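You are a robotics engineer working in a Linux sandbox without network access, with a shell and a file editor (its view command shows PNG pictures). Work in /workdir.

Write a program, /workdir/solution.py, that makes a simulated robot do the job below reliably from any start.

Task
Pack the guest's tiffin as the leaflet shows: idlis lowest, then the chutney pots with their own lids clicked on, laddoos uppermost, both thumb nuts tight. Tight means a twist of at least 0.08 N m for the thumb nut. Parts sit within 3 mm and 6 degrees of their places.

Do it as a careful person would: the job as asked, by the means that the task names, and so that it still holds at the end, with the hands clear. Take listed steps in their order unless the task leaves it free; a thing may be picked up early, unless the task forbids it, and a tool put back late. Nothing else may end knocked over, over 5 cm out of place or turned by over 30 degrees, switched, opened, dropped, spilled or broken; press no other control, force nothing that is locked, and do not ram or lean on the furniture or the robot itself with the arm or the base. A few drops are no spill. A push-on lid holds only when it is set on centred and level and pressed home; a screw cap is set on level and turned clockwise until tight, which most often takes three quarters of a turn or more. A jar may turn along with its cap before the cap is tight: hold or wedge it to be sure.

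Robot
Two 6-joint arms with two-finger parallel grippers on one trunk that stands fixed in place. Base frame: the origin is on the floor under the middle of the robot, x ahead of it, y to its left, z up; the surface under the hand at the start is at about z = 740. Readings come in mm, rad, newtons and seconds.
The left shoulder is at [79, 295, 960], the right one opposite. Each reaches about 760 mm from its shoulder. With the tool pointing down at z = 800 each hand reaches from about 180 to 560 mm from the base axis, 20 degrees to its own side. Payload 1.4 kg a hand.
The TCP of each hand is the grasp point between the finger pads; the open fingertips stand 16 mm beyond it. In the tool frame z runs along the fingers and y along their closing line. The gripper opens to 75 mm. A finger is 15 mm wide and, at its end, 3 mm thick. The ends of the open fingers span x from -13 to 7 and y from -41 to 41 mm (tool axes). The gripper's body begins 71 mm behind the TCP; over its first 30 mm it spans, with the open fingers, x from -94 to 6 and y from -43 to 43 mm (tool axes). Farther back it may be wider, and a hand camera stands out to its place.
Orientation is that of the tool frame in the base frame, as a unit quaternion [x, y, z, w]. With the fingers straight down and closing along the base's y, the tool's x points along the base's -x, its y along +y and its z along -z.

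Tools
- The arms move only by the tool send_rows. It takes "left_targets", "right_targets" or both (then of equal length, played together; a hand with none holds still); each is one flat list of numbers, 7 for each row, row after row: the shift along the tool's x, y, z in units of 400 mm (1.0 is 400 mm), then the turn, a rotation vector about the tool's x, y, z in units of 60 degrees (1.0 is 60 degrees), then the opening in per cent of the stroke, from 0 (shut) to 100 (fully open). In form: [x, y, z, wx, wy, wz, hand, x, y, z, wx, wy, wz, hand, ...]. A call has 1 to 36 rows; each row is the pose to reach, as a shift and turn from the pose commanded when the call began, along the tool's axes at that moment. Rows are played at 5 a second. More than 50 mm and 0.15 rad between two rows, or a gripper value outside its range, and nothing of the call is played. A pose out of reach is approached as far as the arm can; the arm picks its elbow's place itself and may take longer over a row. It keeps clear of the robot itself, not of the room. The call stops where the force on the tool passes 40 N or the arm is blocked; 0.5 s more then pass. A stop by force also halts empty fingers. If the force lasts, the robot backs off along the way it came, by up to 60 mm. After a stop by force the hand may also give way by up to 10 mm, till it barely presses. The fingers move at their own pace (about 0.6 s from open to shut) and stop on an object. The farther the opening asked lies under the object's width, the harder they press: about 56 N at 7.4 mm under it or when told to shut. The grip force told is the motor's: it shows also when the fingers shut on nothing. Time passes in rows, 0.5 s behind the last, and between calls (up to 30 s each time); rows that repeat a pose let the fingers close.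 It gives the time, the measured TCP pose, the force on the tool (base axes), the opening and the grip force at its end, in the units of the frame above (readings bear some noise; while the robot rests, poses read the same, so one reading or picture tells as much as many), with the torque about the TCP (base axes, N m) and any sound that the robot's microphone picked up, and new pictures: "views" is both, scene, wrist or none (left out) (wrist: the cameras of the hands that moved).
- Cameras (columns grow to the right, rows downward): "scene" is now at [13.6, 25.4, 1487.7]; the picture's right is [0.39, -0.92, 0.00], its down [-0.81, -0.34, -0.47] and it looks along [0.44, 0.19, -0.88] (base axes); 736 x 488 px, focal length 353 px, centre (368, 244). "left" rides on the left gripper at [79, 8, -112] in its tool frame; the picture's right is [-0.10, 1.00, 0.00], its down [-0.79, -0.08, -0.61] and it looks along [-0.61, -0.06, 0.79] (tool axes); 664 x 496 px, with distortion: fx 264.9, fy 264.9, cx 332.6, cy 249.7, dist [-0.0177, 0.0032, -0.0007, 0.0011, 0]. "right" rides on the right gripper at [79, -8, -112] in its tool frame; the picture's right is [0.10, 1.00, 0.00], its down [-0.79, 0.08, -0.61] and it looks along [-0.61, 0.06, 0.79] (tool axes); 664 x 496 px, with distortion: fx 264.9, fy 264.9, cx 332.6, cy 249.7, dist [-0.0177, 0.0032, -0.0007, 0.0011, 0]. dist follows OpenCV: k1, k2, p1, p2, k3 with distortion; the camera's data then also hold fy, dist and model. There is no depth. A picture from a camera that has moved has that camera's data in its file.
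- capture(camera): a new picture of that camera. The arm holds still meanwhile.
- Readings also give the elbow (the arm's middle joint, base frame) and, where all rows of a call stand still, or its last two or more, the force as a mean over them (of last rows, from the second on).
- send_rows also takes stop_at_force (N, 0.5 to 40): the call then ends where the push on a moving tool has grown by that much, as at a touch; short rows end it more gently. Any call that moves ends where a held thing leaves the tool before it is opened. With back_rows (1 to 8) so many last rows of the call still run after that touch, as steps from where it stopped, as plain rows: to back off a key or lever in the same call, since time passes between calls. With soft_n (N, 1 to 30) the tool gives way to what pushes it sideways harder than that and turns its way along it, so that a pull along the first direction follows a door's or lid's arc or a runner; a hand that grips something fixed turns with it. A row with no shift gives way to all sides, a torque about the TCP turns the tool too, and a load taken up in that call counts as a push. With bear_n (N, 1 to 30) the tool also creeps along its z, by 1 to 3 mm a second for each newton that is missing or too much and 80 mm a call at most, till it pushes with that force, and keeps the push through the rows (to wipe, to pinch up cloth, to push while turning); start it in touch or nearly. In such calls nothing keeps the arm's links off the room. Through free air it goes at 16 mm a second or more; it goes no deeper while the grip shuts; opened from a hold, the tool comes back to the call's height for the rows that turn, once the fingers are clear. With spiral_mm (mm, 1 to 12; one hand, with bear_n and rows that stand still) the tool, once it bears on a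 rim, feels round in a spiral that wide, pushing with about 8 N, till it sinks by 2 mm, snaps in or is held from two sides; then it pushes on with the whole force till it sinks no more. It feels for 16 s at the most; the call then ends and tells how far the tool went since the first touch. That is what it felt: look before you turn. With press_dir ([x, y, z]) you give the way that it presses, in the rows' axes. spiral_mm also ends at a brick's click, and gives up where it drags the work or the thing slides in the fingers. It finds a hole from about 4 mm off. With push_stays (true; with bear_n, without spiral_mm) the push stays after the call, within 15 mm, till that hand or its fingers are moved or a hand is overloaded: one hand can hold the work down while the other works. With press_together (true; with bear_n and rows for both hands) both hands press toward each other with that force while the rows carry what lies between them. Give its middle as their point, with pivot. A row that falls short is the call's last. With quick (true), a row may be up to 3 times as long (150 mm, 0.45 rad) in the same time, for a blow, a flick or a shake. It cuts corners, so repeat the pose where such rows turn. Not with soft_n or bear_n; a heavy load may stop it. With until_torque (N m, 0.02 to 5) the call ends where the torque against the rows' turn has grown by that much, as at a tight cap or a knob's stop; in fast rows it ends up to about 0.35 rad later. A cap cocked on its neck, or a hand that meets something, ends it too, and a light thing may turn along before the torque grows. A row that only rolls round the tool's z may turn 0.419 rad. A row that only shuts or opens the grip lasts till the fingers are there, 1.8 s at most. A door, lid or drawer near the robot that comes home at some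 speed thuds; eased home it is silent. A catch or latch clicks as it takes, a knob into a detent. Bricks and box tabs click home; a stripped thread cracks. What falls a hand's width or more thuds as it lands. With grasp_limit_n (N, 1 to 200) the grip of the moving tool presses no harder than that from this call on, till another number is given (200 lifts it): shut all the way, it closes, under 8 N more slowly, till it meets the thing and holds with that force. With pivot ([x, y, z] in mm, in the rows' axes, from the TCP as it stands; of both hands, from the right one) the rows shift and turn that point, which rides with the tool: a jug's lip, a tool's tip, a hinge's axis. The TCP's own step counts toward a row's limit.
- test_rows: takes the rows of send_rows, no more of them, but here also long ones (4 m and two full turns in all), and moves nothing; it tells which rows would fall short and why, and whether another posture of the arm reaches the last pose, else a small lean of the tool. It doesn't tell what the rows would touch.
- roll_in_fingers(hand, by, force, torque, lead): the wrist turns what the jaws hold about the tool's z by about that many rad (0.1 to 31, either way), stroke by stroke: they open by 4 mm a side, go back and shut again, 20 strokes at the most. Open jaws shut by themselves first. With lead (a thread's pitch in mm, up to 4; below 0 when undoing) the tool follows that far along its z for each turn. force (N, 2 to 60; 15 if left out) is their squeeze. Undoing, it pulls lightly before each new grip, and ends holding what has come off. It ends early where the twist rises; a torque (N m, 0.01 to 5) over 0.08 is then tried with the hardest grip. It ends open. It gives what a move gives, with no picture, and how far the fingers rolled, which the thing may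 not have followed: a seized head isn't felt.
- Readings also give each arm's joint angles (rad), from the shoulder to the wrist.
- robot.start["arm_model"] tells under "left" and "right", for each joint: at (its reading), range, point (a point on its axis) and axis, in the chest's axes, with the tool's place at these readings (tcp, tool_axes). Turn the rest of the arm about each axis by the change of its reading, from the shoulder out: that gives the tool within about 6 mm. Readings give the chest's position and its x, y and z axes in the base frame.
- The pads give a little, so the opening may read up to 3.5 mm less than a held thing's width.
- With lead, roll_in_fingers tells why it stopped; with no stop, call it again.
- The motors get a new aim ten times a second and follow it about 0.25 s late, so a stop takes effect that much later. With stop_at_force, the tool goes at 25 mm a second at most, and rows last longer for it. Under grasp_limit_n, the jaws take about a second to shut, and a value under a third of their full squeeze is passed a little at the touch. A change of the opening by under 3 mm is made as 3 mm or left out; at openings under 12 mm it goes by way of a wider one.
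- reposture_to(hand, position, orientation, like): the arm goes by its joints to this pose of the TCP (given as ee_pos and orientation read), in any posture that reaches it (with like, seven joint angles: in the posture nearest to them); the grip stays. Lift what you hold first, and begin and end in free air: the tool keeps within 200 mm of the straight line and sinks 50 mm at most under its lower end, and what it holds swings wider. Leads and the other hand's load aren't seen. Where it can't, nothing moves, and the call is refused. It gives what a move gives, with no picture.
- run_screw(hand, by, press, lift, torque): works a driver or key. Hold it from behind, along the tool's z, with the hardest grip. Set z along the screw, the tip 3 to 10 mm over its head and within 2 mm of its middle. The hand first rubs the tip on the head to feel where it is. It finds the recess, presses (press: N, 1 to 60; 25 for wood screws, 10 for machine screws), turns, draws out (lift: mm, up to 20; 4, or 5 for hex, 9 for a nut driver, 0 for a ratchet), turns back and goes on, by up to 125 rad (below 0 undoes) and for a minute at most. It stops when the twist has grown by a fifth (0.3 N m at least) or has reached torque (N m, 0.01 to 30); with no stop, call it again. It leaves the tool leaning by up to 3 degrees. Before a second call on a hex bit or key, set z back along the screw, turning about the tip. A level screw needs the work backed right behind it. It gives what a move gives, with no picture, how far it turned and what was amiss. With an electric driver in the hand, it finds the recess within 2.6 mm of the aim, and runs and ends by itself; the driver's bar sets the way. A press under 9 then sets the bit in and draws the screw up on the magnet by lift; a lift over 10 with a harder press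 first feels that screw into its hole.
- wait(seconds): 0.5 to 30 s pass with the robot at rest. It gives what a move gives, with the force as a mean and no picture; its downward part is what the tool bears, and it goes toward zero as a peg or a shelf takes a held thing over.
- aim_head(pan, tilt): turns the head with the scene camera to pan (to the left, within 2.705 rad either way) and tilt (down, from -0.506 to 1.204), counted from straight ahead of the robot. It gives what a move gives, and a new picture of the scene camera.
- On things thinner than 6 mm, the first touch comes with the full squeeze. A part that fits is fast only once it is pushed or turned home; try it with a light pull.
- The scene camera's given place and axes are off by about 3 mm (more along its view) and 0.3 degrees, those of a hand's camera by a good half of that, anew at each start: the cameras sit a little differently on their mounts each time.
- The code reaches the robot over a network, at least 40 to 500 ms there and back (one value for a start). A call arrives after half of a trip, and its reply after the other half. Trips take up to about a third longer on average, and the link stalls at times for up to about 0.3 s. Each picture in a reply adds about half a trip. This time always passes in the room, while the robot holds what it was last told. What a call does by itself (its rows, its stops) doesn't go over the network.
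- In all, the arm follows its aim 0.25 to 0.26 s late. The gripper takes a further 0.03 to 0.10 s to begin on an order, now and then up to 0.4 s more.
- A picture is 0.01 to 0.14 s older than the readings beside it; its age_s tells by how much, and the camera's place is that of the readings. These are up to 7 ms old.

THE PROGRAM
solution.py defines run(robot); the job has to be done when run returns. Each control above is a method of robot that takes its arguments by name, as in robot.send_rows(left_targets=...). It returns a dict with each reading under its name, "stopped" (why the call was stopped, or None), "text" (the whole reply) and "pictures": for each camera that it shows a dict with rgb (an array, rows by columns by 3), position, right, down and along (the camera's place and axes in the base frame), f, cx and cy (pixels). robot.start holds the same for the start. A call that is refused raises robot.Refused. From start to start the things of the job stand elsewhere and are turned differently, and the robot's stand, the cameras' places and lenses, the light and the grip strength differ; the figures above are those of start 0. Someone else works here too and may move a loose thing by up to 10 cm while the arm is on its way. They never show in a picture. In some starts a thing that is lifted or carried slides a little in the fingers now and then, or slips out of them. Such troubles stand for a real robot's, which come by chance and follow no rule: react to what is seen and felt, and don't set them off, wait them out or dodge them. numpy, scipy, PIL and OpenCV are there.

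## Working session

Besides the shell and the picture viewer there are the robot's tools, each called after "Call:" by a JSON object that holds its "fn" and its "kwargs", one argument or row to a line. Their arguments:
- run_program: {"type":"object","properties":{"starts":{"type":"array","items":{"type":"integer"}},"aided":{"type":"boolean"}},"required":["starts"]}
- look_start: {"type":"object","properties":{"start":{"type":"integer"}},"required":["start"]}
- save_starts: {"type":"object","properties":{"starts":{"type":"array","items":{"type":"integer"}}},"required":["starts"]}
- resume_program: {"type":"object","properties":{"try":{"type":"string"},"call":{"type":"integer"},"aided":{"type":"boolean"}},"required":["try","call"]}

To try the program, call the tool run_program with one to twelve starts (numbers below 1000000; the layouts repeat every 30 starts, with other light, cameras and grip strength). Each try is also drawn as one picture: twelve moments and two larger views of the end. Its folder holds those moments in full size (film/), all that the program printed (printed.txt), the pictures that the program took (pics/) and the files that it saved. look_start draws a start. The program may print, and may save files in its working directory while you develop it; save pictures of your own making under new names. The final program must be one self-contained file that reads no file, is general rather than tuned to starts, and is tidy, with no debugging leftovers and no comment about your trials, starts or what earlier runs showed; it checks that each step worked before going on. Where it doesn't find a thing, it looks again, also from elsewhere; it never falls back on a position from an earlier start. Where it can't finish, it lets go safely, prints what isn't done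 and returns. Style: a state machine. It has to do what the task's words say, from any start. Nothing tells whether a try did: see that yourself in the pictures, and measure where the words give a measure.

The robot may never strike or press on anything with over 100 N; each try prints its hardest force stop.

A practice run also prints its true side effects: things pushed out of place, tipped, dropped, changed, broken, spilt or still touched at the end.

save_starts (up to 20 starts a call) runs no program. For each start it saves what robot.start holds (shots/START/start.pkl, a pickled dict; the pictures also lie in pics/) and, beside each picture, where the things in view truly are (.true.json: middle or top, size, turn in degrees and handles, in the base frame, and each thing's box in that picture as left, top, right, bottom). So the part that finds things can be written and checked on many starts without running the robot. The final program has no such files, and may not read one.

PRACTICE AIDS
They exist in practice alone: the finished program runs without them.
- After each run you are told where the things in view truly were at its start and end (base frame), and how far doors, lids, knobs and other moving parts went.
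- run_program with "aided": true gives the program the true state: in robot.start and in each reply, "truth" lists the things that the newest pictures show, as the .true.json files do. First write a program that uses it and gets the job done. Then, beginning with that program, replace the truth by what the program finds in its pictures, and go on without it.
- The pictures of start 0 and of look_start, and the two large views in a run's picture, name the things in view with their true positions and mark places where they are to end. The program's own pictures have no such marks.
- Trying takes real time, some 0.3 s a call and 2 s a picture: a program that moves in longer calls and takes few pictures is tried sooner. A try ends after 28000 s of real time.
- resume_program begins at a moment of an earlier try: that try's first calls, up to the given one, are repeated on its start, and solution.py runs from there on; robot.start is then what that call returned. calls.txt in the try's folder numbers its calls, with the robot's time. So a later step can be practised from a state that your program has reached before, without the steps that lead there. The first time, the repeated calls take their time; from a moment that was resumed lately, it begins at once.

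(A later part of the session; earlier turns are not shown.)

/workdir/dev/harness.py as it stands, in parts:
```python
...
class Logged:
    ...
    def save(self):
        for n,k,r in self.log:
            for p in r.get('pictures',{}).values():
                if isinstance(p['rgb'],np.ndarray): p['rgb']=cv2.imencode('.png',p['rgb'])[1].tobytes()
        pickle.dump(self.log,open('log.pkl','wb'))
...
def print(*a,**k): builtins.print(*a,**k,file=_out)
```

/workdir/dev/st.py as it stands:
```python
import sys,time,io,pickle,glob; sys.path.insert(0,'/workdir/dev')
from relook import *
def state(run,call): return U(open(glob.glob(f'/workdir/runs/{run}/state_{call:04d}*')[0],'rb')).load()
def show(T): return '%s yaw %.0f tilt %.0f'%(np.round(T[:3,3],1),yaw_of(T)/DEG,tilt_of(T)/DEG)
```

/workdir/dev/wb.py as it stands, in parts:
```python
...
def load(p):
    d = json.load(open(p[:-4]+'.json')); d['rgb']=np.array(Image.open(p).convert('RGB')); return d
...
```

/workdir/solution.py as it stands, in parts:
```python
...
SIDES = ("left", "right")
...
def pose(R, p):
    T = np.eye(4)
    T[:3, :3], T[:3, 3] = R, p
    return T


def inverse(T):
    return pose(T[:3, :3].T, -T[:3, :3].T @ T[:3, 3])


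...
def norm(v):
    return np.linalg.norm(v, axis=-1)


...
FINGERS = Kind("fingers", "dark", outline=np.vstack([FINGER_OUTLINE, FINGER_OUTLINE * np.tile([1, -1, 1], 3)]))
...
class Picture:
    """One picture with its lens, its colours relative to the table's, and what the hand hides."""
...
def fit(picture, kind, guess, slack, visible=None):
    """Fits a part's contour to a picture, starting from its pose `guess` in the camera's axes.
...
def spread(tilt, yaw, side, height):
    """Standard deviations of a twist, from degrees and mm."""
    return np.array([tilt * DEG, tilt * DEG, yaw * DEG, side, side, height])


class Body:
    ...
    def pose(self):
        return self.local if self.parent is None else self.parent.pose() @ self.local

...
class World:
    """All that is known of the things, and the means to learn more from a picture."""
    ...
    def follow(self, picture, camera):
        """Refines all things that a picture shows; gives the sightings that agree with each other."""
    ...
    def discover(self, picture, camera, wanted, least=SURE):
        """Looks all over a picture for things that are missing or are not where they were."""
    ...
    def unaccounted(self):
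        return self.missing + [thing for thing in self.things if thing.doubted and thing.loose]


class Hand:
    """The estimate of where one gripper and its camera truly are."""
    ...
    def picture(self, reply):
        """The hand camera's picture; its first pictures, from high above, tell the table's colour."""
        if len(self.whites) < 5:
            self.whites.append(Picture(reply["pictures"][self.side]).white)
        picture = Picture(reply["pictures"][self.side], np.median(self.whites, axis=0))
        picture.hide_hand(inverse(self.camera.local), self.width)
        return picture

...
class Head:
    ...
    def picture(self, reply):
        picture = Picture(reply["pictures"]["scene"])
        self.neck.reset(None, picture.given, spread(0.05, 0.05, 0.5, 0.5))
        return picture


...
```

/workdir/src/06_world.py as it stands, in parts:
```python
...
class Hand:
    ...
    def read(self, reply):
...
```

```bash
cd /workdir; export OMP_NUM_THREADS=1; cat > dev/find2.py <<'EOF'
import sys, json, glob, os, pickle
import numpy as np
sys.path.insert(0,'/workdir')
import solution as S
from solution import *
def one(d):
    st = pickle.load(open(d+'/start.pkl','rb'))
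    truth = json.load(open(d+'/pics/000_scene.true.json'))['things']
    w = World(); head = Head(w)
    pic = head.picture(st)
    w.follow(pic, head.camera); w.discover(pic, head.camera, w.unaccounted())
    errs=[]
    for t in w.things:
        e = min(norm(np.array(u['centre'][:2])-t.pose()[:2,3]) for u in truth)
        errs.append(e)
    fing=[]
    for side in SIDES:
        h = Hand(w, st, side)
        p = Picture(st['pictures'][side])
        s = fit(p, FINGERS, inverse(h.camera.local), np.diag(spread(0.2, 0.2, 2, 2) ** 2))
        fing.append((round(s.support,2) if s else None, (p.white*100).round().astype(int).tolist()))
    print(d, (pic.white*100).round(), len(w.things), 'max err %.1f'%max(errs), [t.kind.name for t in w.missing], fing, flush=True)
for d in sys.argv[1:]: one(d)
EOF
(python dev/find2.py shots/207 shots/100[1-9] > /tmp/f1.txt 2>&1 &  python dev/find2.py shots/101? > /tmp/f2.txt 2>&1; wait); cat /tmp/f1.txt /tmp/f2.txt; cat dev/dry31.py
```

```text
shots/207 [109.  92.  76.] 17 max err 118.1 ['tin', 'lid'] [(np.float64(0.99), [110, 105, 94]), (np.float64(0.89), [115, 104, 90])]
shots/1001 [110. 110. 100.] 17 max err 120.2 ['tin', 'lid'] [(np.float64(1.0), [115, 113, 100]), (np.float64(0.92), [111, 103, 89])]
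shots/1002 [104. 103.  91.] 16 max err 169.5 ['tin', 'tin', 'lid'] [(np.float64(0.99), [110, 111, 97]), (np.float64(0.99), [111, 110, 97])]
shots/1003 [114. 111. 102.] 16 max err 155.1 ['tin', 'tin', 'green pot'] [(np.float64(1.0), [117, 111, 97]), (np.float64(0.78), [116, 116, 106])]
shots/1004 [94. 93. 83.] 16 max err 215.1 ['tin', 'tin', 'lid'] [(np.float64(0.93), [101, 96, 87]), (np.float64(0.97), [120, 119, 109])]
shots/1005 [99. 99. 90.] 17 max err 79.1 ['tin', 'tin'] [(np.float64(0.89), [90, 90, 81]), (np.float64(0.79), [99, 97, 87])]
shots/1006 [103. 103.  92.] 17 max err 113.0 ['tin', 'lid'] [(np.float64(1.0), [106, 109, 99]), (np.float64(0.88), [102, 103, 92])]
shots/1007 [109. 109. 100.] 14 max err 95.3 ['tin', 'tin', 'lid', 'idli', 'laddoo'] [(np.float64(0.99), [107, 107, 95]), (np.float64(0.64), [115, 117, 105])]
shots/1008 [99. 98. 87.] 17 max err 127.0 ['tin', 'tin'] [(np.float64(0.97), [89, 93, 87]), (np.float64(0.86), [130, 135, 125])]
shots/1009 [91. 96. 87.] 16 max err 119.2 ['tin', 'handle', 'red pot lid'] [(np.float64(1.0), [105, 100, 89]), (np.float64(0.79), [101, 101, 91])]
shots/1010 [119. 122. 110.] 17 max err 153.6 ['tin', 'lid'] [(np.float64(0.94), [158, 162, 144]), (np.float64(0.94), [151, 154, 135])]
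shots/1011 [79. 78. 68.] 14 max err 108.9 ['frame', 'tin', 'tin', 'lid', 'idli'] [(np.float64(0.97), [108, 107, 94]), (np.float64(0.76), [87, 80, 68])]
shots/1012 [115. 118. 106.] 17 max err 89.9 ['tin', 'lid'] [(np.float64(1.0), [111, 114, 105]), (np.float64(0.76), [103, 109, 99])]
shots/1013 [94. 94. 86.] 16 max err 82.1 ['frame', 'tin', 'lid'] [(np.float64(0.97), [99, 97, 90]), (np.float64(0.9), [109, 106, 98])]
shots/1014 [104. 103.  94.] 15 max err 104.4 ['tin', 'tin', 'tin', 'handle'] [(np.float64(1.0), [121, 107, 95]), (np.float64(0.94), [120, 115, 104])]
shots/1015 [104. 107.  95.] 17 max err 136.0 ['tin', 'tin'] [(np.float64(0.96), [107, 104, 90]), (np.float64(0.88), [98, 97, 83])]
shots/1016 [93. 96. 87.] 16 max err 145.8 ['tin', 'tin', 'lid'] [(np.float64(0.9), [92, 91, 81]), (np.float64(1.0), [100, 100, 90])]
shots/1017 [109. 110.  98.] 16 max err 120.5 ['tin', 'tin', 'lid'] [(np.float64(1.0), [106, 105, 91]), (np.float64(0.93), [107, 110, 100])]
shots/1018 [101.  96.  85.] 12 max err 99.4 ['frame', 'tin', 'tin', 'lid', 'idli', 'laddoo', 'laddoo'] [(np.float64(0.99), [101, 104, 96]), (np.float64(0.64), [96, 95, 87])]
shots/1019 [99. 97. 89.] 15 max err 206.0 ['tin', 'tin', 'tin', 'lid'] [(np.float64(0.92), [95, 93, 86]), (np.float64(1.0), [109, 110, 100])]
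# plan the whole job from real survey states
from st import *
src=open('/workdir/dev/dry30.py').read(); exec(src[src.index('SHORT='):src.index('class R')]); exec(src[src.index('def dry('):src.index("if __name__")])
for run in sys.argv[1:]:
    f=sorted(glob.glob(f'/workdir/runs/{run}/state_*'))[0]
    print(run,dry(U(open(f,'rb')).load()),flush=True)
```

```bash
cd /workdir; export OMP_NUM_THREADS=1; python - <<'EOF'
s=open('dev/find2.py').read()
s=s.replace("errs.append(e)","errs.append((round(e,1),t.kind.name))").replace("'max err %.1f'%max(errs), [t.kind.name for t in w.missing], fing,","[(float(e),n) for e,n in errs if e>7], len(truth), 'not found though listed:', [(u['name'],u['box']) for u in truth if min(norm(np.array(u['centre'][:2])-t.pose()[:2,3]) for t in w.things)>12 and any(k in u['name'] for k in ('tiffin','idli','laddoo','pot','nut')) and 'tray' not in u['name']],")
open('dev/find2.py','w').write(s)
EOF
(python dev/find2.py shots/207 shots/100[1-9] > /tmp/f1.txt 2>&1 &  python dev/find2.py shots/101? > /tmp/f2.txt 2>&1; wait); cat /tmp/f1.txt /tmp/f2.txt;python -c "
import json; d=json.load(open('shots/207/pics/000_scene.true.json')); print([t['name'] for t in d['things']])"; ls runs/035_start207 runs/028_start27
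```

```text
shots/207 [109.  92.  76.] 17 [(118.1, 'thumb nut'), (116.3, 'green pot lid'), (94.8, 'red pot lid')] 16 not found though listed: [('tiffin tin', [264, 182, 320, 224]), ('tiffin lid', [225, 135, 252, 164])]
shots/1001 [110. 110. 100.] 17 [(102.9, 'thumb nut'), (99.4, 'green pot lid'), (120.2, 'red pot lid')] 16 not found though listed: [('tiffin tin', [182, 209, 213, 258]), ('tiffin lid', [209, 157, 243, 189])]
shots/1002 [104. 103.  91.] 16 [(100.1, 'thumb nut'), (169.5, 'green pot lid'), (118.4, 'red pot lid')] 16 not found though listed: [('tiffin tin', [185, 220, 213, 268]), ('tiffin tin', [259, 200, 313, 229]), ('tiffin lid', [214, 155, 255, 195])]
shots/1003 [114. 111. 102.] 16 [(7.5, 'idli'), (7.5, 'idli'), (8.1, 'idli'), (86.7, 'thumb nut'), (115.8, 'green pot lid'), (155.1, 'red pot lid'), (7.5, 'red pot'), (8.9, 'lid')] 16 not found though listed: [('tiffin tin', [188, 174, 202, 203]), ('tiffin tin', [266, 144, 322, 180]), ('green chutney pot', [352, 146, 365, 164])]
shots/1004 [94. 93. 83.] 16 [(190.3, 'thumb nut'), (115.4, 'green pot lid'), (215.1, 'red pot lid')] 16 not found though listed: [('tiffin tin', [190, 209, 228, 250]), ('tiffin tin', [280, 199, 321, 220]), ('tiffin lid', [282, 153, 292, 166])]
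shots/1005 [99. 99. 90.] 17 [(62.1, 'thumb nut'), (79.1, 'green pot lid'), (77.7, 'red pot lid')] 16 not found though listed: [('tiffin tin', [205, 235, 235, 271]), ('tiffin tin', [277, 229, 325, 265])]
shots/1006 [103. 103.  92.] 17 [(7.2, 'frame'), (7.2, 'idli'), (7.2, 'idli'), (113.0, 'thumb nut'), (7.2, 'red pot'), (79.8, 'green pot lid'), (105.4, 'red pot lid'), (7.4, 'tin'), (8.2, 'tin')] 16 not found though listed: [('tiffin tin', [258, 199, 290, 231]), ('tiffin lid', [211, 160, 238, 184])]
Traceback (most recent call last):
  File "/workdir/dev/find2.py", line 23, in <module>
    for d in sys.argv[1:]: one(d)
                           ~~~^^^
  File "/workdir/dev/find2.py", line 22, in one
    print(d, (pic.white*100).round(), len(w.things), [(float(e),n) for e,n in errs if e>7], len(truth), 'not found though listed:', [(u['name'],u['box']) for u in truth if min(norm(np.array(u['centre'][:2])-t.pose()[:2,3]) for t in w.things)>12 and any(k in u['name'] for k in ('tiffin','idli','laddoo','pot','nut')) and 'tray' not in u['name']], flush=True)
                                                                                                                                                ~^^^^^^^
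KeyError: 'box'
Traceback (most recent call last):
  File "/workdir/dev/find2.py", line 23, in <module>
    for d in sys.argv[1:]: one(d)
                           ~~~^^^
  File "/workdir/dev/find2.py", line 22, in one
    print(d, (pic.white*100).round(), len(w.things), [(float(e),n) for e,n in errs if e>7], len(truth), 'not found though listed:', [(u['name'],u['box']) for u in truth if min(norm(np.array(u['centre'][:2])-t.pose()[:2,3]) for t in w.things)>12 and any(k in u['name'] for k in ('tiffin','idli','laddoo','pot','nut')) and 'tray' not in u['name']], flush=True)
                                                                                                                                                ~^^^^^^^
KeyError: 'box'
['tiffin frame', 'tiffin tin', 'tiffin tin', 'tiffin tin', 'tiffin lid', 'tiffin handle', 'small idli', 'small idli', 'small idli', 'laddoo', 'laddoo', 'laddoo', 'laddoo', 'green chutney pot', 'red chutney pot', 'thumb nut']
runs/028_start27:
calls.txt
film
film.png
log.pkl
o_0006_0survey.jpg
o_0008_0survey.jpg
o_0010_0survey.jpg
o_0012_0survey.jpg
o_0014_0survey.jpg
o_0017_0survey.jpg
o_0019_0survey.jpg
o_0021_0survey.jpg
o_0023_0survey.jpg
o_0025_0survey.jpg
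out.txt
pics
printed.txt
raw
solution.py
state_0025_0choose.pkl

runs/035_start207:
calls.txt
film
film.png
pics
printed.txt
solution.py
```

```bash
cd /workdir; python - <<'EOF'
from PIL import Image
ims=[Image.open(f'shots/{s}/pics/000_{c}.png').convert('RGB').resize((664,470)) for s in (1010,1011) for c in ('scene','left','right')]
m=Image.new('RGB',(664*3,940))
for i,im in enumerate(ims): m.paste(im,((i%3)*664,(i//3)*470))
m.save('/tmp/m.png')
EOF
for s in 206 208 209 210 211; do echo == $s; cat runs/035_start$s/printed.txt | cut -c1-170; tail -1 runs/035_start$s/calls.txt; done
```

```text
== 206
Setback: the red pot lid has moved
In place: tin (0.6 mm off)
In place: idli (2.1 mm off)
In place: idli (1.3 mm off), idli (0.7 mm off)
Setback: the idli does not sit right
In place: idli (2.1 mm off), idli (0.3 mm off)
Setback: the idli does not sit right
In place: idli (1.4 mm off), idli (0.6 mm off)
In place: idli (1.5 mm off), idli (0.3 mm off), idli (2.8 mm off)
In place: tin (0.5 mm off)
In place: green pot (1.3 mm off)
In place: green pot (1.6 mm off), red pot (1.7 mm off)
Setback: the green pot does not sit right
In place: red pot (1.5 mm off)
In place: red pot (1.3 mm off), closed green pot (0.8 mm off)
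In place: closed green pot (0.8 mm off), closed red pot (1.3 mm off)
In place: tin (0.7 mm off)
In place: laddoo (1.5 mm off)
In place: laddoo (1.8 mm off), laddoo (0.8 mm off)
In place: laddoo (1.6 mm off), laddoo (0.5 mm off), laddoo (0.7 mm off)
In place: laddoo (1.7 mm off), laddoo (0.4 mm off), laddoo (0.9 mm off), laddoo (1.9 mm off)
In place: lid (1.3 mm off)
In place: handle (2.0 mm off)
In place: thumb nut (1.6 mm off)
In place: thumb nut (1.6 mm off)
Tight: thumb nut, after 6.0 turns
Tight: thumb nut, after 6.0 turns
Tight: thumb nut, after 6.1 turns
1244 2736.1 s send_rows
== 208
Setback: the tin is not to be seen
In place: tin (1.0 mm off)
In place: idli (2.3 mm off)
Setback: something is in the way of the idli
Setback: the idli does not sit right
In place: idli (0.0 mm off)
In place: idli (0.3 mm off), idli (0.5 mm off)
In place: idli (0.9 mm off), idli (0.6 mm off), idli (0.9 mm off)
In place: tin (1.1 mm off)
Setback: the green pot does not sit right
In place: green pot (1.9 mm off)
In place: green pot (1.9 mm off), red pot (2.2 mm off)
Setback: the green pot does not sit right
In place: red pot (2.1 mm off)
In place: red pot (2.0 mm off), closed green pot (2.8 mm off)
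Setback: the red pot does not sit right
In place: closed green pot (2.6 mm off)
In place: closed green pot (2.5 mm off), closed red pot (0.8 mm off)
In place: tin (1.1 mm off)
In place: laddoo (0.8 mm off)
In place: laddoo (0.7 mm off), laddoo (1.3 mm off)
In place: laddoo (0.8 mm off), laddoo (1.1 mm off), laddoo (1.4 mm off)
In place: laddoo (0.9 mm off), laddoo (1.4 mm off), laddoo (1.9 mm off), laddoo (1.0 mm off)
In place: lid (1.1 mm off)
In place: handle (0.9 mm off)
In place: thumb nut (0.6 mm off)
In place: thumb nut (1.5 mm off)
Tight: thumb nut, after 6.1 turns
Tight: thumb nut, after 6.1 turns
Tight: thumb nut, after 6.1 turns
1234 2554.3 s send_rows
== 209
In place: tin (0.6 mm off)
In place: idli (1.0 mm off)
In place: idli (1.1 mm off), idli (1.2 mm off)
In place: idli (0.4 mm off), idli (0.9 mm off), idli (1.7 mm off)
In place: tin (0.8 mm off)
In place: green pot (1.3 mm off)
In place: green pot (1.3 mm off), red pot (2.3 mm off)
Setback: the red pot does not sit right
In place: closed green pot (1.1 mm off)
Setback: the red pot does not sit right
In place: closed green pot (1.1 mm off)
In place: closed green pot (1.1 mm off), red pot (2.4 mm off)
In place: closed green pot (1.1 mm off), closed red pot (2.8 mm off)
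In place: tin (1.5 mm off)
In place: laddoo (1.0 mm off)
In place: laddoo (0.5 mm off), laddoo (0.2 mm off)
In place: laddoo (0.9 mm off), laddoo (1.2 mm off), laddoo (1.0 mm off)
In place: laddoo (1.4 mm off), laddoo (1.3 mm off), laddoo (1.0 mm off), laddoo (1.0 mm off)
In place: lid (0.4 mm off)
In place: handle (1.0 mm off)
In place: thumb nut (0.5 mm off)
In place: thumb nut (1.2 mm off)
Tight: thumb nut, after 6.1 turns
Tight: thumb nut, after 6.0 turns
Tight: thumb nut, after 6.2 turns
1135 2639.7 s send_rows
== 210
In place: tin (0.9 mm off)
In place: idli (1.2 mm off)
Setback: the idli does not sit right
In place: idli (0.7 mm off)
Setback: the idli does not sit right
In place: idli (1.2 mm off)
In place: idli (1.0 mm off), idli (0.8 mm off)
In place: idli (0.6 mm off), idli (0.9 mm off), idli (0.5 mm off)
In place: tin (0.7 mm off)
In place: green pot (1.0 mm off)
In place: green pot (0.8 mm off), red pot (2.0 mm off)
In place: red pot (1.8 mm off), closed green pot (0.7 mm off)
Setback: the red pot does not sit right
In place: closed green pot (0.9 mm off)
In place: closed green pot (0.9 mm off), closed red pot (0.9 mm off)
In place: tin (0.5 mm off)
In place: laddoo (0.8 mm off)
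In place: laddoo (0.6 mm off), laddoo (1.1 mm off)
In place: laddoo (0.3 mm off), laddoo (0.8 mm off), laddoo (1.3 mm off)
In place: laddoo (0.7 mm off), laddoo (0.8 mm off), laddoo (1.2 mm off), laddoo (0.9 mm off)
In place: lid (1.2 mm off)
In place: handle (0.7 mm off)
In place: thumb nut (1.7 mm off)
In place: thumb nut (0.6 mm off)
Tight: thumb nut, after 6.0 turns
Setback: the tiffin has moved
Tight: thumb nut, after 6.1 turns
Setback: the tiffin has moved
Tight: thumb nut, after 6.1 turns
1143 2934.5 s send_rows
== 211
In place: tin (1.0 mm off)
In place: idli (2.0 mm off)
In place: idli (1.8 mm off), idli (0.7 mm off)
In place: idli (2.2 mm off), idli (0.3 mm off), idli (0.6 mm off)
In place: tin (0.3 mm off)
In place: green pot (1.4 mm off)
In place: green pot (1.2 mm off), red pot (0.6 mm off)
In place: red pot (0.9 mm off), closed green pot (1.7 mm off)
In place: closed green pot (1.9 mm off), closed red pot (0.6 mm off)
In place: tin (0.3 mm off)
In place: laddoo (0.4 mm off)
In place: laddoo (0.4 mm off), laddoo (1.0 mm off)
In place: laddoo (0.4 mm off), laddoo (1.2 mm off), laddoo (1.0 mm off)
In place: laddoo (0.4 mm off), laddoo (1.2 mm off), laddoo (0.5 mm off), laddoo (0.8 mm off)
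In place: lid (0.6 mm off)
In place: handle (3.2 mm off)
In place: thumb nut (2.1 mm off)
In place: thumb nut (1.4 mm off)
Tight: thumb nut, after 6.1 turns
Tight: thumb nut, after 6.1 turns
Tight: thumb nut, after 6.1 turns
1114 2259.5 s send_rows
```

View /tmp/m.png

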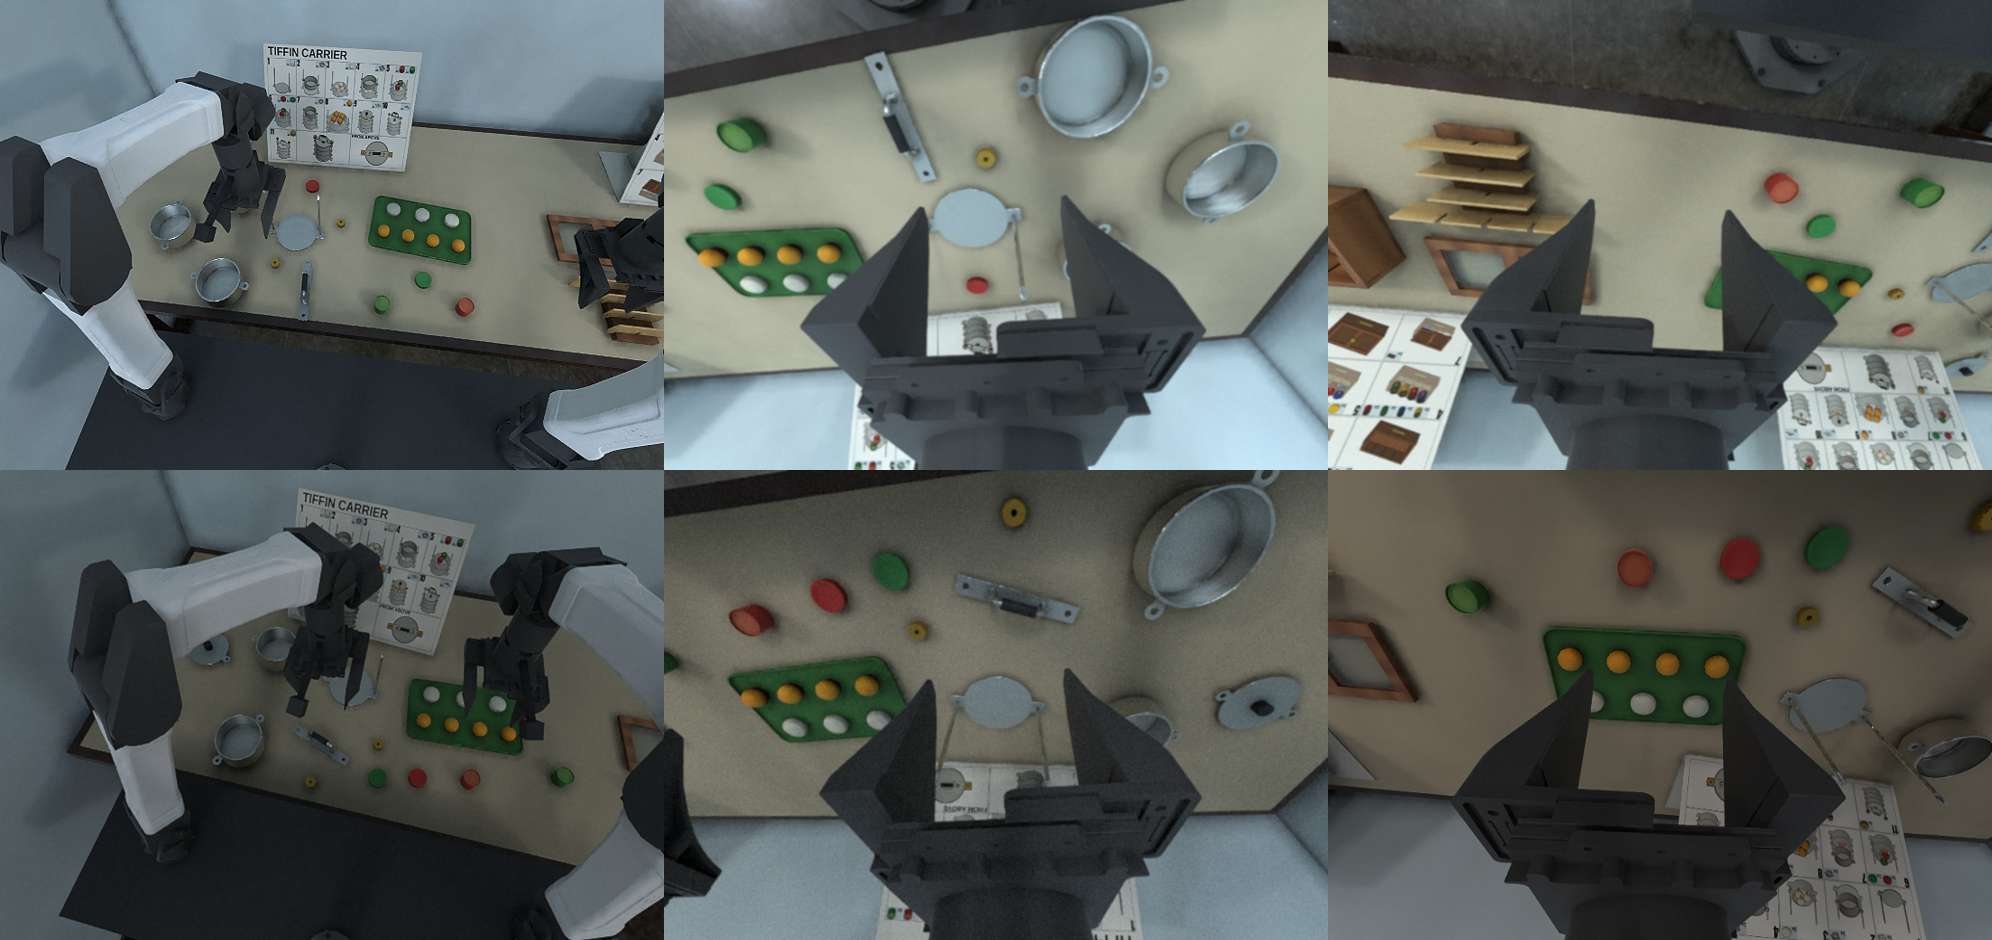

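View /workdir/runs/035_start206/film.png

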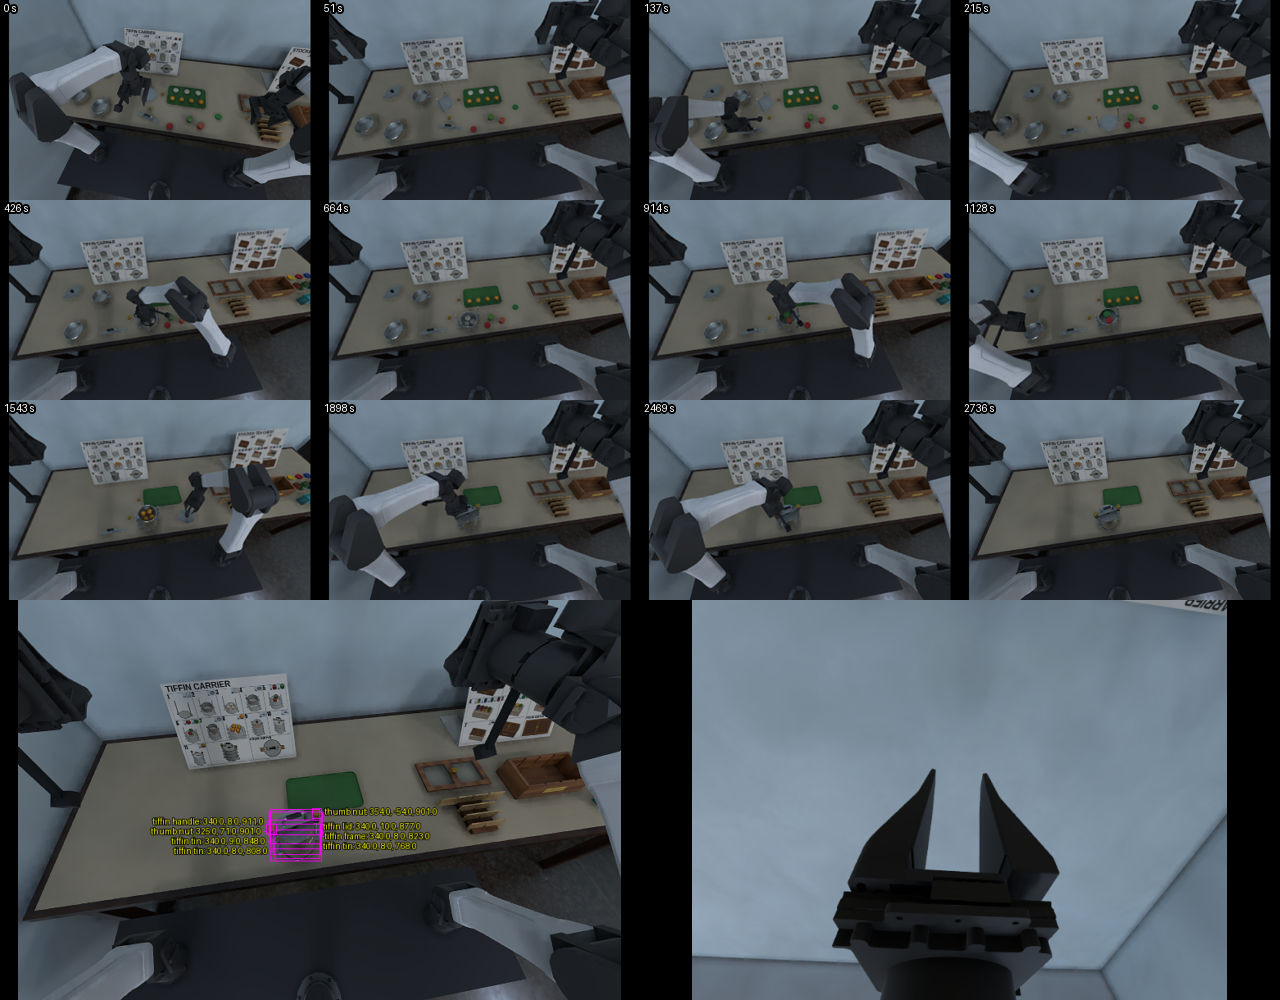

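```bash
cd /workdir; cat src/09_skills.py; cat src/08_arm.py
```

```text
# ------------------------------------------------------------------ handling

FINGERTIPS = np.array([[0, 20, 10.0], [0, -20, 10.0]])
# Height of the underside of a part's holes above its foot.
HOLES_AT = {TIN: EAR_TOP - 3, LID: LID_TOP - 3, HANDLE: 0.0}
TIGHT = 0.15    # N m
# Where a hole is sought, in turn, if it is not where it seems: along the line of sight, across it, and turned (degrees).
PROBES = ((0, 0, 0), (1.6, 0, 0), (-1.6, 0, 0), (0.8, 1.4, 1), (-0.8, -1.4, -1), (-0.8, 1.4, -1), (0.8, -1.4, 1),
          (3.2, 0, 0), (-3.2, 0, 0))


def marks_of(kind):
    """Two points of a part that tell how well it lies."""
    x = ROD_X if kind.skin is None else 0.0
    return np.array([[x, 0, HOLES_AT.get(kind, 0.0)], [-x, 0, HOLES_AT.get(kind, 0.0)]])


class Worker(Arm):
    """What one hand can do with the parts.  Goals are functions, as every picture moves them a little."""

    def sight(self, thing):
        """Makes sure that a thing is still where the hand is heading."""
        before = thing.pose()
        if thing not in self.look() and thing.loose and thing.exposed > 0.45:
            thing.doubted = True
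            raise Setback("the %s is not to be seen" % thing.kind.name)
        moved = twist_between(before, thing.pose())
        if norm(moved[3:]) > 10 or (thing.kind.skin is None and norm(moved[:3]) > 10 * DEG):
            raise Setback("the %s has moved" % thing.kind.name)

    def grips(self, kind):
        width = GRIPS[kind].width
        return max(0.5 * width, width - 9, 1.8) < self.width < width + 6

    def load_marks(self):
        return carry(self.load.local, marks_of(self.load.kind))

    def pick(self, thing, grasp):
        kind, grip, packed = thing.kind, GRIPS[thing.kind], not thing.loose

        def goal(back):
            tool = thing.pose() @ grasp
            return shifted(tool, back * (UP if packed else -tool[:3, 2]))

        self.set_fingers(grip.width + (SNUG if packed else grip.gap), rows=1)
        self.go(hover_over(thing.pose() @ grasp, not packed))
        self.sight(thing)
        near = kind.height - grip.height + grip.depth + 4
        self.slide(goal(near), 10)
        self.sight(thing)
        self.settle(goal(near), FINGERTIPS, 2.0)
        self.slide(goal(0))
        if self.settle(goal(0), FINGERTIPS, 1.0 if packed else 1.5) > 3:
            raise Setback("the fingers do not get down to the %s" % kind.name)
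        self.set_fingers(0, grip.force, 3)
        if not self.grips(kind):
            raise Setback("the fingers missed the %s" % kind.name)
        in_hand = inverse(self.pose()) @ thing.pose()
        thing.pinch = carry(in_hand, pinch_of(kind, grasp)) * [1, 0, 1]
        self.load = thing
        thing.reset(self.tool, shifted(in_hand, thing.pinch - carry(in_hand, pinch_of(kind, grasp))), np.zeros(6))
        thing.loosen(spread(2.5, 4.0, 1.0, 1.2) if kind.skin is None else spread(0.8, 0, 0.8, 1.0), thing.pinch)
        self.play([self.burdened(self.command, share) for share in (0.5, 1.0)])
        self.slide(shifted(self.pose(), 14 * UP))
        self.watch()
        if packed:
            self.rise()

    def watch(self, sliding=1.0):
        """Measures how the load sits in the fingers; gives all that was seen."""
        thing = self.load
        if not self.grips(thing.kind):
            raise Setback("the %s has slipped out" % thing.kind.name)
        thing.jolt(0.2 * sliding)
        for frame in self.world.of_kind(FRAME):
            frame.jolt(0.04)
        return self.look()

    def bring_over(self, base, target):
        """Carries the load over the pose target() on a base; gives the tool's pose for each height above that."""
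        thing, clutter = self.load, Clutter(self.world)
        placed = plan_place(self, clutter, thing.kind, target(), thing.local)[1]
        if placed is None:
            raise Setback("the %s cannot be put in as it is held" % thing.kind.name)
        variant, planned = inverse(target()) @ placed, target()

        def goal(height):
            return shifted(target() @ variant @ inverse(thing.local), height * UP)

        self.go(goal(rise_over(clutter, planned)))
        seen, tiffin = self.watch(2.0), self.world.tiffin()
        if base and not set(tiffin) & set(seen) and not set(tiffin) & set(self.watch()):
            tiffin[0].doubted = True
            raise Setback("the tiffin is not to be seen")
        if norm(target()[:3, 3] - planned[:3, 3]) > 10:
            return self.bring_over(base, target)
        return goal

    def probing(self, goal, ahead, across, turn):
        """A goal that is a little off, as seen from the camera."""
        def aim(height):
            tool = goal(height)
            foot = carry(tool, self.load.local[:3, 3])
            sight = unit((foot - carry(tool, self.camera.local[:3, 3])) * [1, 1, 0])
            R = rot_z(turn * DEG)
            return pose(R, foot - R @ foot + ahead * sight + across * np.cross(UP, sight)) @ tool
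        return aim

    def line_up(self, goal, height, tolerance):
        """Brings the load exactly over its place."""
        if self.slide(goal(height + 1), 10)["stopped"] or self.miss(goal(height), FINGERTIPS) > 10:
            raise Setback("something is in the way of the %s" % self.load.kind.name)
        for _ in range(3):
            self.watch(0.4)
            if self.miss(goal(height), self.load_marks()) < 1.3 * tolerance:
                return
            self.settle(goal(height), self.load_marks(), tolerance, 3)

    def height_over(self, target):
        """How far the highest mark of the load still is above its place."""
        marks = marks_of(self.load.kind)
        return (carry(self.load.pose(), marks) - carry(target(), marks))[:, 2].max()

    def let_go(self, base, wider):
        """Opens the fingers and rises clear."""
        self.play([self.burdened(self.command, share) for share in (-0.5, -1.0)])
        thing, self.load = self.load, None
        grip = GRIPS[thing.kind]
        self.set_fingers(max(self.width, grip.width) + wider, rows=3)
        thing.put_on(base)
        self.slide(shifted(self.pose(), (thing.kind.height - grip.height + grip.depth + 12) * UP))

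    def set_down(self, base, target):
        """Puts the load on the table or into a tin."""
        over, grip = self.bring_over(base, target), GRIPS[self.load.kind]
        inward = unit((base.pose() - target())[:3, 3] * [1, 1, 0]) if base else np.zeros(3)

        def goal(height):
            return shifted(over(height), np.clip(height / 10, grip.short, 2.5) * inward)

        for height in (92, 44, 6) if base else (12,):
            if height + 8 < self.height_over(target):
                self.line_up(goal, height, 1.2 if height > 10 and base else 0.8 if base else 2.5)
        idlis = Clutter(self.world, [thing for thing in self.world.things if thing.kind is not IDLI or thing.loose])
        last = next((height for height in range(3) if idlis.gap_at(goal(height), Shape(self, grip.width + SNUG), 0) > 4.5), 3)
        last *= base is not None        # an idli that the fingers brush on opening slips away to the wall
        self.slide(goal(last))
        self.settle(goal(last - 0.3), self.load_marks(), 0.8 if base else 2.0, 3)
        if base and self.height_over(target) > grip.early + last + 4:
            raise Setback("something is in the way of the %s" % self.load.kind.name)
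        self.let_go(base, SNUG if base else 12)

    def thread(self, frame, target):
        """Lowers the load with its holes over the rods."""
        thing = self.load
        over = self.bring_over(frame, target)
        entry = carry(frame.pose(), ROD_TOP * UP)[2] - carry(target(), marks_of(thing.kind))[:, 2].mean()
        within = entry - 12
        for attempt, probe in enumerate(PROBES[:1] + PROBES):
            goal = self.probing(over, *probe)
            self.line_up(goal, entry + 4, 0.5)
            self.slide(goal(within), 2.5)
            seen = thing in self.watch()
            if self.height_over(target) < entry - 5:
                break
            if attempt % 3 == 0 and not seen:
                self.measure_aside(goal(entry + 25))
        else:
            raise Setback("the %s does not go onto the rods" % thing.kind.name)
        for height in np.linspace(within, 4, 2 + int(within / 60))[1:] if within > 10 else []:
            self.slide(goal(height), 8)
            self.watch()
        self.slide(goal(-1), 3)
        self.watch()
        for radius in (3, 5, 7):
            if self.height_over(target) > 2.5 and not thing.doubted:
                self.jiggle(radius)
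                self.watch()
        self.let_go(frame, 10)

    def measure_aside(self, over):
        """Holds the load over the bare table for a moment, where steel shows well."""
        self.slide(over, 10)
        aside = plan_backdrop(self, self.world, over)
        if aside is not None:
            self.go(aside)
            self.watch(3.0)
            self.go(over)

    def snap_on(self, pot, target):
        """Sets a lid on its pot and presses it home."""
        goal = self.bring_over(pot, target)
        for height in (30, 10):
            self.line_up(goal, height, 0.6)
        self.slide(goal(-1), 2)
        self.settle(goal(0), self.load_marks(), 0.8, 2)
        self.set_fingers(0, 28)
        start, foot = self.command, self.load_marks()[0]
        for low, high in itertools.pairwise((0, 13, 18, 23, 28, 33)):
            reply = self.play([self.bearing(start, force, foot) for force in [*np.linspace(low, high, 7)[1:], high]])
            if "snap" in reply["text"] or reply["stopped"]:
                break
        if not reply["stopped"]:
            self.play([self.bearing(start, force, foot) for force in np.linspace(high, 0, 7)])
        if "snap" not in reply["text"]:
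            self.slide(goal(35))
            raise Setback("the %s does not click on" % self.load.kind.name)
        cap = self.load
        self.let_go(pot, 5)
        self.world.join(pot, cap)

    def start_nut(self, frame, target):
        """Sets a nut on the end of its rod, where it sinks to the first turn of the thread."""
        over, self.load.turns = self.bring_over(frame, target), 0.0
        misses = []     # the heights at which it has met the rod's end tell that better than the pictures do
        for probe in PROBES + PROBES[:3]:
            goal = self.probing(over, *probe)
            self.line_up(goal, NUT_SINKS + 4, 0.5)
            self.slide(goal(-3), 2)
            for radius in (0, 3):
                if radius:
                    self.jiggle(radius)
                self.watch(0.4)
                height = self.height_over(target)
                if height < max([0.1 * NUT_SINKS, *(miss - 0.7 * NUT_SINKS for miss in misses)]):
                    if not self.load.upright:
                        self.try_thread(target)
                    self.settle(goal(min(height, -0.5)), self.load_marks(), 0.8, 2)
                    return self.let_go(frame, NUT_PLAY)
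            misses.append(min(height, NUT_SINKS + 1))
        raise Setback("the nut does not go onto its rod")

    def try_thread(self, target):
        """Pushes on a nut that has fallen: upside down it finds no thread, and slides down its rod."""
        start, before = self.command, self.height_over(target)
        self.play([shifted(start, -depth * UP) for depth in (2, 4, 6, 7, 7)])
        self.watch(0.4)
        after = self.height_over(target)
        self.play([shifted(start, -depth * UP) for depth in (3, 0, 0)])
        if after < min(before - 3, -4.5):
            self.load.upright = False
            raise Setback("the nut is upside down")

    def tumble(self, tool):
        """Lets a nut go at such a slant that it falls on to its next side."""
        nut = self.load
        self.go(shifted(tool, 40 * UP))
        self.watch()
        tool = shifted(tool, (TABLE_Z - carry(tool @ nut.local, nut.kind.skin)[:, 2].min()) * UP)
        self.slide(tool)
        self.settle(tool, FINGERTIPS, 1.0, 3)
        (x, y, _), top = carry(nut.pose(), nut.kind.skin).mean(axis=0), nut.pose()[:3, 2]
        self.let_go(None, 12)
        nut.reset(None, pose(rot_z(np.arctan2(top[1], top[0])), [x, y, TABLE_Z]), LYING)
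        nut.kind, nut.upright = (STANDING_NUT, nut.upright) if nut.kind is NUT else (NUT, None)
        nut.fallen = True

    def screw(self, nut, stroke):
        """Turns a nut, stroke by stroke, until it is tight; false if it spins without taking on its thread."""
        def poses():
            return [shifted(tool, nut.pose()[:3, 3]) for tool in stroke]

        self.set_fingers(GRIPS[NUT].width + NUT_PLAY, rows=1)
        self.go(shifted(poses()[0], 45 * UP))
        self.find_tiffin(nut)
        self.slide(shifted(poses()[0], 14 * UP), 10)
        self.settle(shifted(poses()[0], 14 * UP), FINGERTIPS, 1.5, 3)
        self.slide(poses()[0])
        stops = 0
        while nut.turns < NUT_TURNS + 3.5:
            self.look()
            self.settle(poses()[0], FINGERTIPS, 1.2, 2)
            turned, stopped = self.twist(nut, poses())
            stops = stops + 1 if stopped else 0
            if stopped and stops > 1 and nut.turns > NUT_TURNS - 1.5:
                break
            if stops > 4 or (turned < 5 * DEG and not stopped):
                raise Setback("the nut is stuck above its seat")
            self.travel([[self.pose(), *poses()[min(round(turned / (10 * DEG)), len(stroke) - 1)::-1]]], 40)
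        self.slide(shifted(self.pose(), 35 * UP))
        return stops > 1

    def twist(self, nut, poses):
        """Makes one stroke; gives its angle, and whether it ended because the twist rose to TIGHT."""
        self.set_fingers(0, 24 if nut.turns < NUT_TURNS + 1 else 45)
        if not self.grips(NUT):
            raise Setback("the fingers missed the nut")
        start = yaw_of(self.pose())
        stopped = self.travel([poses], 40, until_torque=TIGHT)["stopped"]
        turned = wrap(start - yaw_of(self.pose()) - 2.8) + 2.8
        self.set_fingers(GRIPS[NUT].width + NUT_PLAY)
        nut.turns += turned / (2 * np.pi)
        nut.local = shifted(nut.local, -np.clip(nut.local[2, 3] - NUT_SEAT, 0, LEAD * abs(turned) / (2 * np.pi)) * UP)
        nut.belief.loosen(nut, spread(0, 0, 0, 0.1))
        nut.parent.jolt(0.3)
        return turned, "torque" in (stopped or "")

    def find_tiffin(self, nut):
        """Makes sure that the tiffin still stands where the hand is heading."""
        before, tiffin = nut.pose(), self.world.tiffin()
        if not {nut, *tiffin} & set(self.look()):
            tiffin[0].doubted = True
            raise Setback("the tiffin is not to be seen")
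        if norm(nut.pose()[:3, 3] - before[:3, 3]) > 10:
            raise Setback("the tiffin has moved")

    def drag(self, thing, tool, shift):
        """Draws a flat thing over the table with the shut fingertips."""
        def goal(height):
            return shifted(thing.pose() @ tool, height * UP)

        self.set_fingers(0, 10)
        self.go(goal(35))
        self.sight(thing)
        self.slide(goal(5))
        self.settle(goal(5), [SHUT_TIP], 1.5)
        self.slide(goal(0), 2)
        lag, start = twist_between(self.reading_for(goal(0)), self.command), goal(0)
        shares = np.r_[0, 0, 0, np.linspace(0, 1, 20), 1, 1]
        forces = np.r_[3, 6, np.full(22, 8), 0]
        self.play([self.bearing(nudged(self.reading_for(shifted(start, share * shift)), lag), force, SHUT_TIP)
                   for share, force in zip(shares, forces)])
        thing.local = shifted(thing.local, shift)
        thing.jolt(2.0)
        self.slide(shifted(self.pose(), 40 * UP))
        self.look()


# ------------------------------------------------------------------ moving

class Setback(Exception):
    """A step did not go as planned."""


class Arm(Hand):
    """Moves one hand to true poses, and keeps the estimate up to date while it does."""

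    MOST_ROWS = 36
    STRAY_PACE = 0.014      # rad a row: the readings cannot follow a faster change of the elbow's error
    USUAL_LAG = spread(0.4, 0.4, 2.0, 2.2)
    STIFFNESS = np.array([80, 80, 80, 10, 10, 10]) * 1e3    # of the joints, N mm per rad

    def __init__(self, robot, world, side):
        super().__init__(world, robot.start, side)
        self.robot, self.reply = robot, robot.start
        self.command = self.chain.tool
        self.opening = STROKE
        self.load = None
        self.parked = False

    def pose(self):
        return self.tool.pose()

    def take(self, reply):
        self.reply = reply
        self.read(reply)
        if reply["stopped"] or "out of reach" in reply["text"]:
            self.command = self.linkage.reading
        return reply

    def play(self, commands, opening=None, **options):
        """Sends commanded poses as rows, up to the first stop."""
        self.parked = False
        self.opening = self.opening if opening is None else float(np.clip(opening, 0, STROKE))
        path = [self.command]
        for command in commands:
            twist = twist_between(path[-1], command)
            count = int(max(norm(twist[3:]) / 45, norm(twist[:3]) / 0.14)) + 1
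            path += [blend(path[-1], command, (k + 1) / count) for k in range(count)]
        for first in range(1, len(path), self.MOST_ROWS):
            rows, origin = [], inverse(self.command)
            for self.command in path[first:first + self.MOST_ROWS]:
                step = origin @ self.command
                rows += [*step[:3, 3] / 400, *rotvec(step[:3, :3]) / (60 * DEG), 100 * self.opening / STROKE]
            reply = self.take(self.robot.send_rows(**{self.side + "_targets": [float(v) for v in rows]}, **options))
            if reply["stopped"]:
                break
        return self.reply

    def reading_for(self, true):
        return self.linkage.reading_for(true @ inverse(self.tool.local))

    def lag(self):
        """How far the command is ahead of the tool, beyond what the load calls for."""
        return twist_between(self.burdened(self.linkage.reading), self.command)

    def travel(self, legs, stride=28.0, lead=np.zeros(6), **options):
        """Follows legs of true poses, easing in and out of each, with the command ahead by the twist `lead`."""
        commands = []
        for leg in legs:
            steps = np.array([twist_between(a, b) for a, b in itertools.pairwise(leg)])
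            way = np.r_[0, np.cumsum(np.max([norm(steps[:, 3:]), 300 * norm(steps[:, :3]),
                                             stride * np.abs(np.diff(self.linkage.straying(leg))) / self.STRAY_PACE], axis=0))]
            if way[-1] < 0.5:
                continue
            count = int(way[-1] / stride + 2.5)
            speeds = np.minimum(np.minimum(np.arange(count), np.arange(count)[::-1]) + 1, 3)
            for station in np.interp(np.cumsum(speeds) / speeds.sum() * way[-1], way, np.arange(len(leg))):
                index = min(int(station), len(leg) - 2)
                true = nudged(leg[index], steps[index] * (station - index))
                commands.append(nudged(self.burdened(self.reading_for(true)), lead))
        return self.play(commands + commands[-1:], **options) if commands else self.reply

    def slide(self, goal, stride=6.0, **options):
        """Goes straight and slowly to a pose nearby."""
        lead = np.clip(0.5 * self.lag(), -self.USUAL_LAG, self.USUAL_LAG)
        lead[5] = np.clip(goal[2, 3] - self.pose()[2, 3], -self.USUAL_LAG[5], self.USUAL_LAG[5])
        return self.travel([straight(self.pose(), goal, 10.0)], stride, lead, **options)

    def miss(self, goal, marks):
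        """How far points on the tool lie from where they would at the goal, sideways counting most."""
        return norm((carry(self.pose(), marks) - carry(goal, marks)) * [1, 1, 0.5]).max()

    def settle(self, goal, marks, tolerance=0.5, tries=5):
        """Works off the lag of the soft joints, unless something holds the hand back."""
        for _ in range(tries):
            if self.miss(goal, marks) < tolerance or self.lag()[3:] @ unit(goal[:3, 3] - self.pose()[:3, 3]) > 9:
                break
            twist = 0.7 * twist_between(self.pose(), goal)
            twist *= min(1.0, 6.0 / max(norm(twist[3:]), 100 * norm(twist[:3])))
            self.play([nudged(self.command, twist * share) for share in (0.5, 1.0, 1.0)])
        return self.miss(goal, marks)

    def jiggle(self, radius):
        """Circles the load, bearing down a little, so that it drops into what it has caught on."""
        middle = shifted(self.command, -1.5 * UP)
        self.play([shifted(middle, radius * heading(a * DEG)) for a in range(0, 361, 30)] + [middle, middle])

    def shape(self):
        return Shape(self, max(self.width, self.opening), self.load)

    def go(self, goal):
        """Goes to a pose by a way that is clear of everything."""
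        legs = plan_route(self, Clutter(self.world), self.pose(), goal, self.shape())
        if legs is None:
            raise Setback("no clear way for the %s hand" % self.side)
        if self.travel(legs)["stopped"]:
            raise Setback("the %s hand was stopped: %s" % (self.side, self.reply["stopped"]))

    def set_fingers(self, opening, force=200, rows=2):
        return self.play([self.command] * rows, opening, grasp_limit_n=force)

    def bearing(self, start, force, point):
        """The command that makes the soft joints bear down on a point of the tool where `start` holds them."""
        q = self.chain.solve(start)
        if np.isnan(q).any():
            return start
        _, points, axes = self.chain.frames(q)
        moments = np.sum(np.cross(carry(start, point) - points, -force * UP) * axes, axis=1)
        return self.chain.forward(q + moments / self.STIFFNESS)

    def burdened(self, command, share=1.0):
        """The same for holding up the load."""
        if self.load is None:
            return command
        return self.bearing(command, -share * GRIPS[self.load.kind].weight, self.load.local[:3, 3])

    def look(self, least=SURE):
        """Takes a picture and learns from it; gives the things that it shows."""
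        picture = self.picture(self.play([self.command], views="wrist"))
        found = self.world.follow(picture, self.camera)
        if self.calibrated:
            found.update(self.world.discover(picture, self.camera, self.world.unaccounted(), least))
        for tin in [thing for thing in found if thing.kind is TIN and isinstance(thing.parent, Thing)]:
            found.update(self.world.rummage(picture, self.camera, tin))
        return found

    def inspect(self, thing, *tried):
        """Looks down on a thing from close above, if need be from three sides; tells whether it was seen."""
        tried, middle = list(tried), self.world.tin_around(thing) or thing
        while len(tried) < 3:
            view = plan_view_of(self, Clutter(self.world), carry(middle.pose(), thing.kind.height * UP), tried)
            if view is not None:
                self.go(view)
            if thing in self.look():
                return True
            tried.append(self.pose())
        return False

    def rise(self):
        """Goes straight up until the hand and its load are clear of all around them."""
        clutter, shape = Clutter(self.world), self.shape()
        ways = np.array([shifted(self.pose(), height * UP) for height in range(20, 220, 20)])
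        ways = ways[np.cumprod(np.isfinite(strain(self, ways[None]))) > 0]
        if len(ways):
            self.slide(next((T for T in ways[1:] if clutter.gap_at(T, shape) > 15), ways[-1]), 10)

    def lower_and_open(self):
        """Lets the load go on whatever is under it."""
        self.slide(shifted(self.pose(), (TABLE_Z - self.load.pose()[2, 3]) * UP), stop_at_force=8)
        self.load = None
        self.set_fingers(self.width + 10, rows=3)
        self.rise()

    def park(self):
        """Goes high up, out of the other arm's way and the head's view."""
        if not self.parked:
            self.go(pose(tool_axes(0, 80 * DEG), self.chain.base * [1, 1, 0] + [330, 0, 1270]))
            self.parked = True
```

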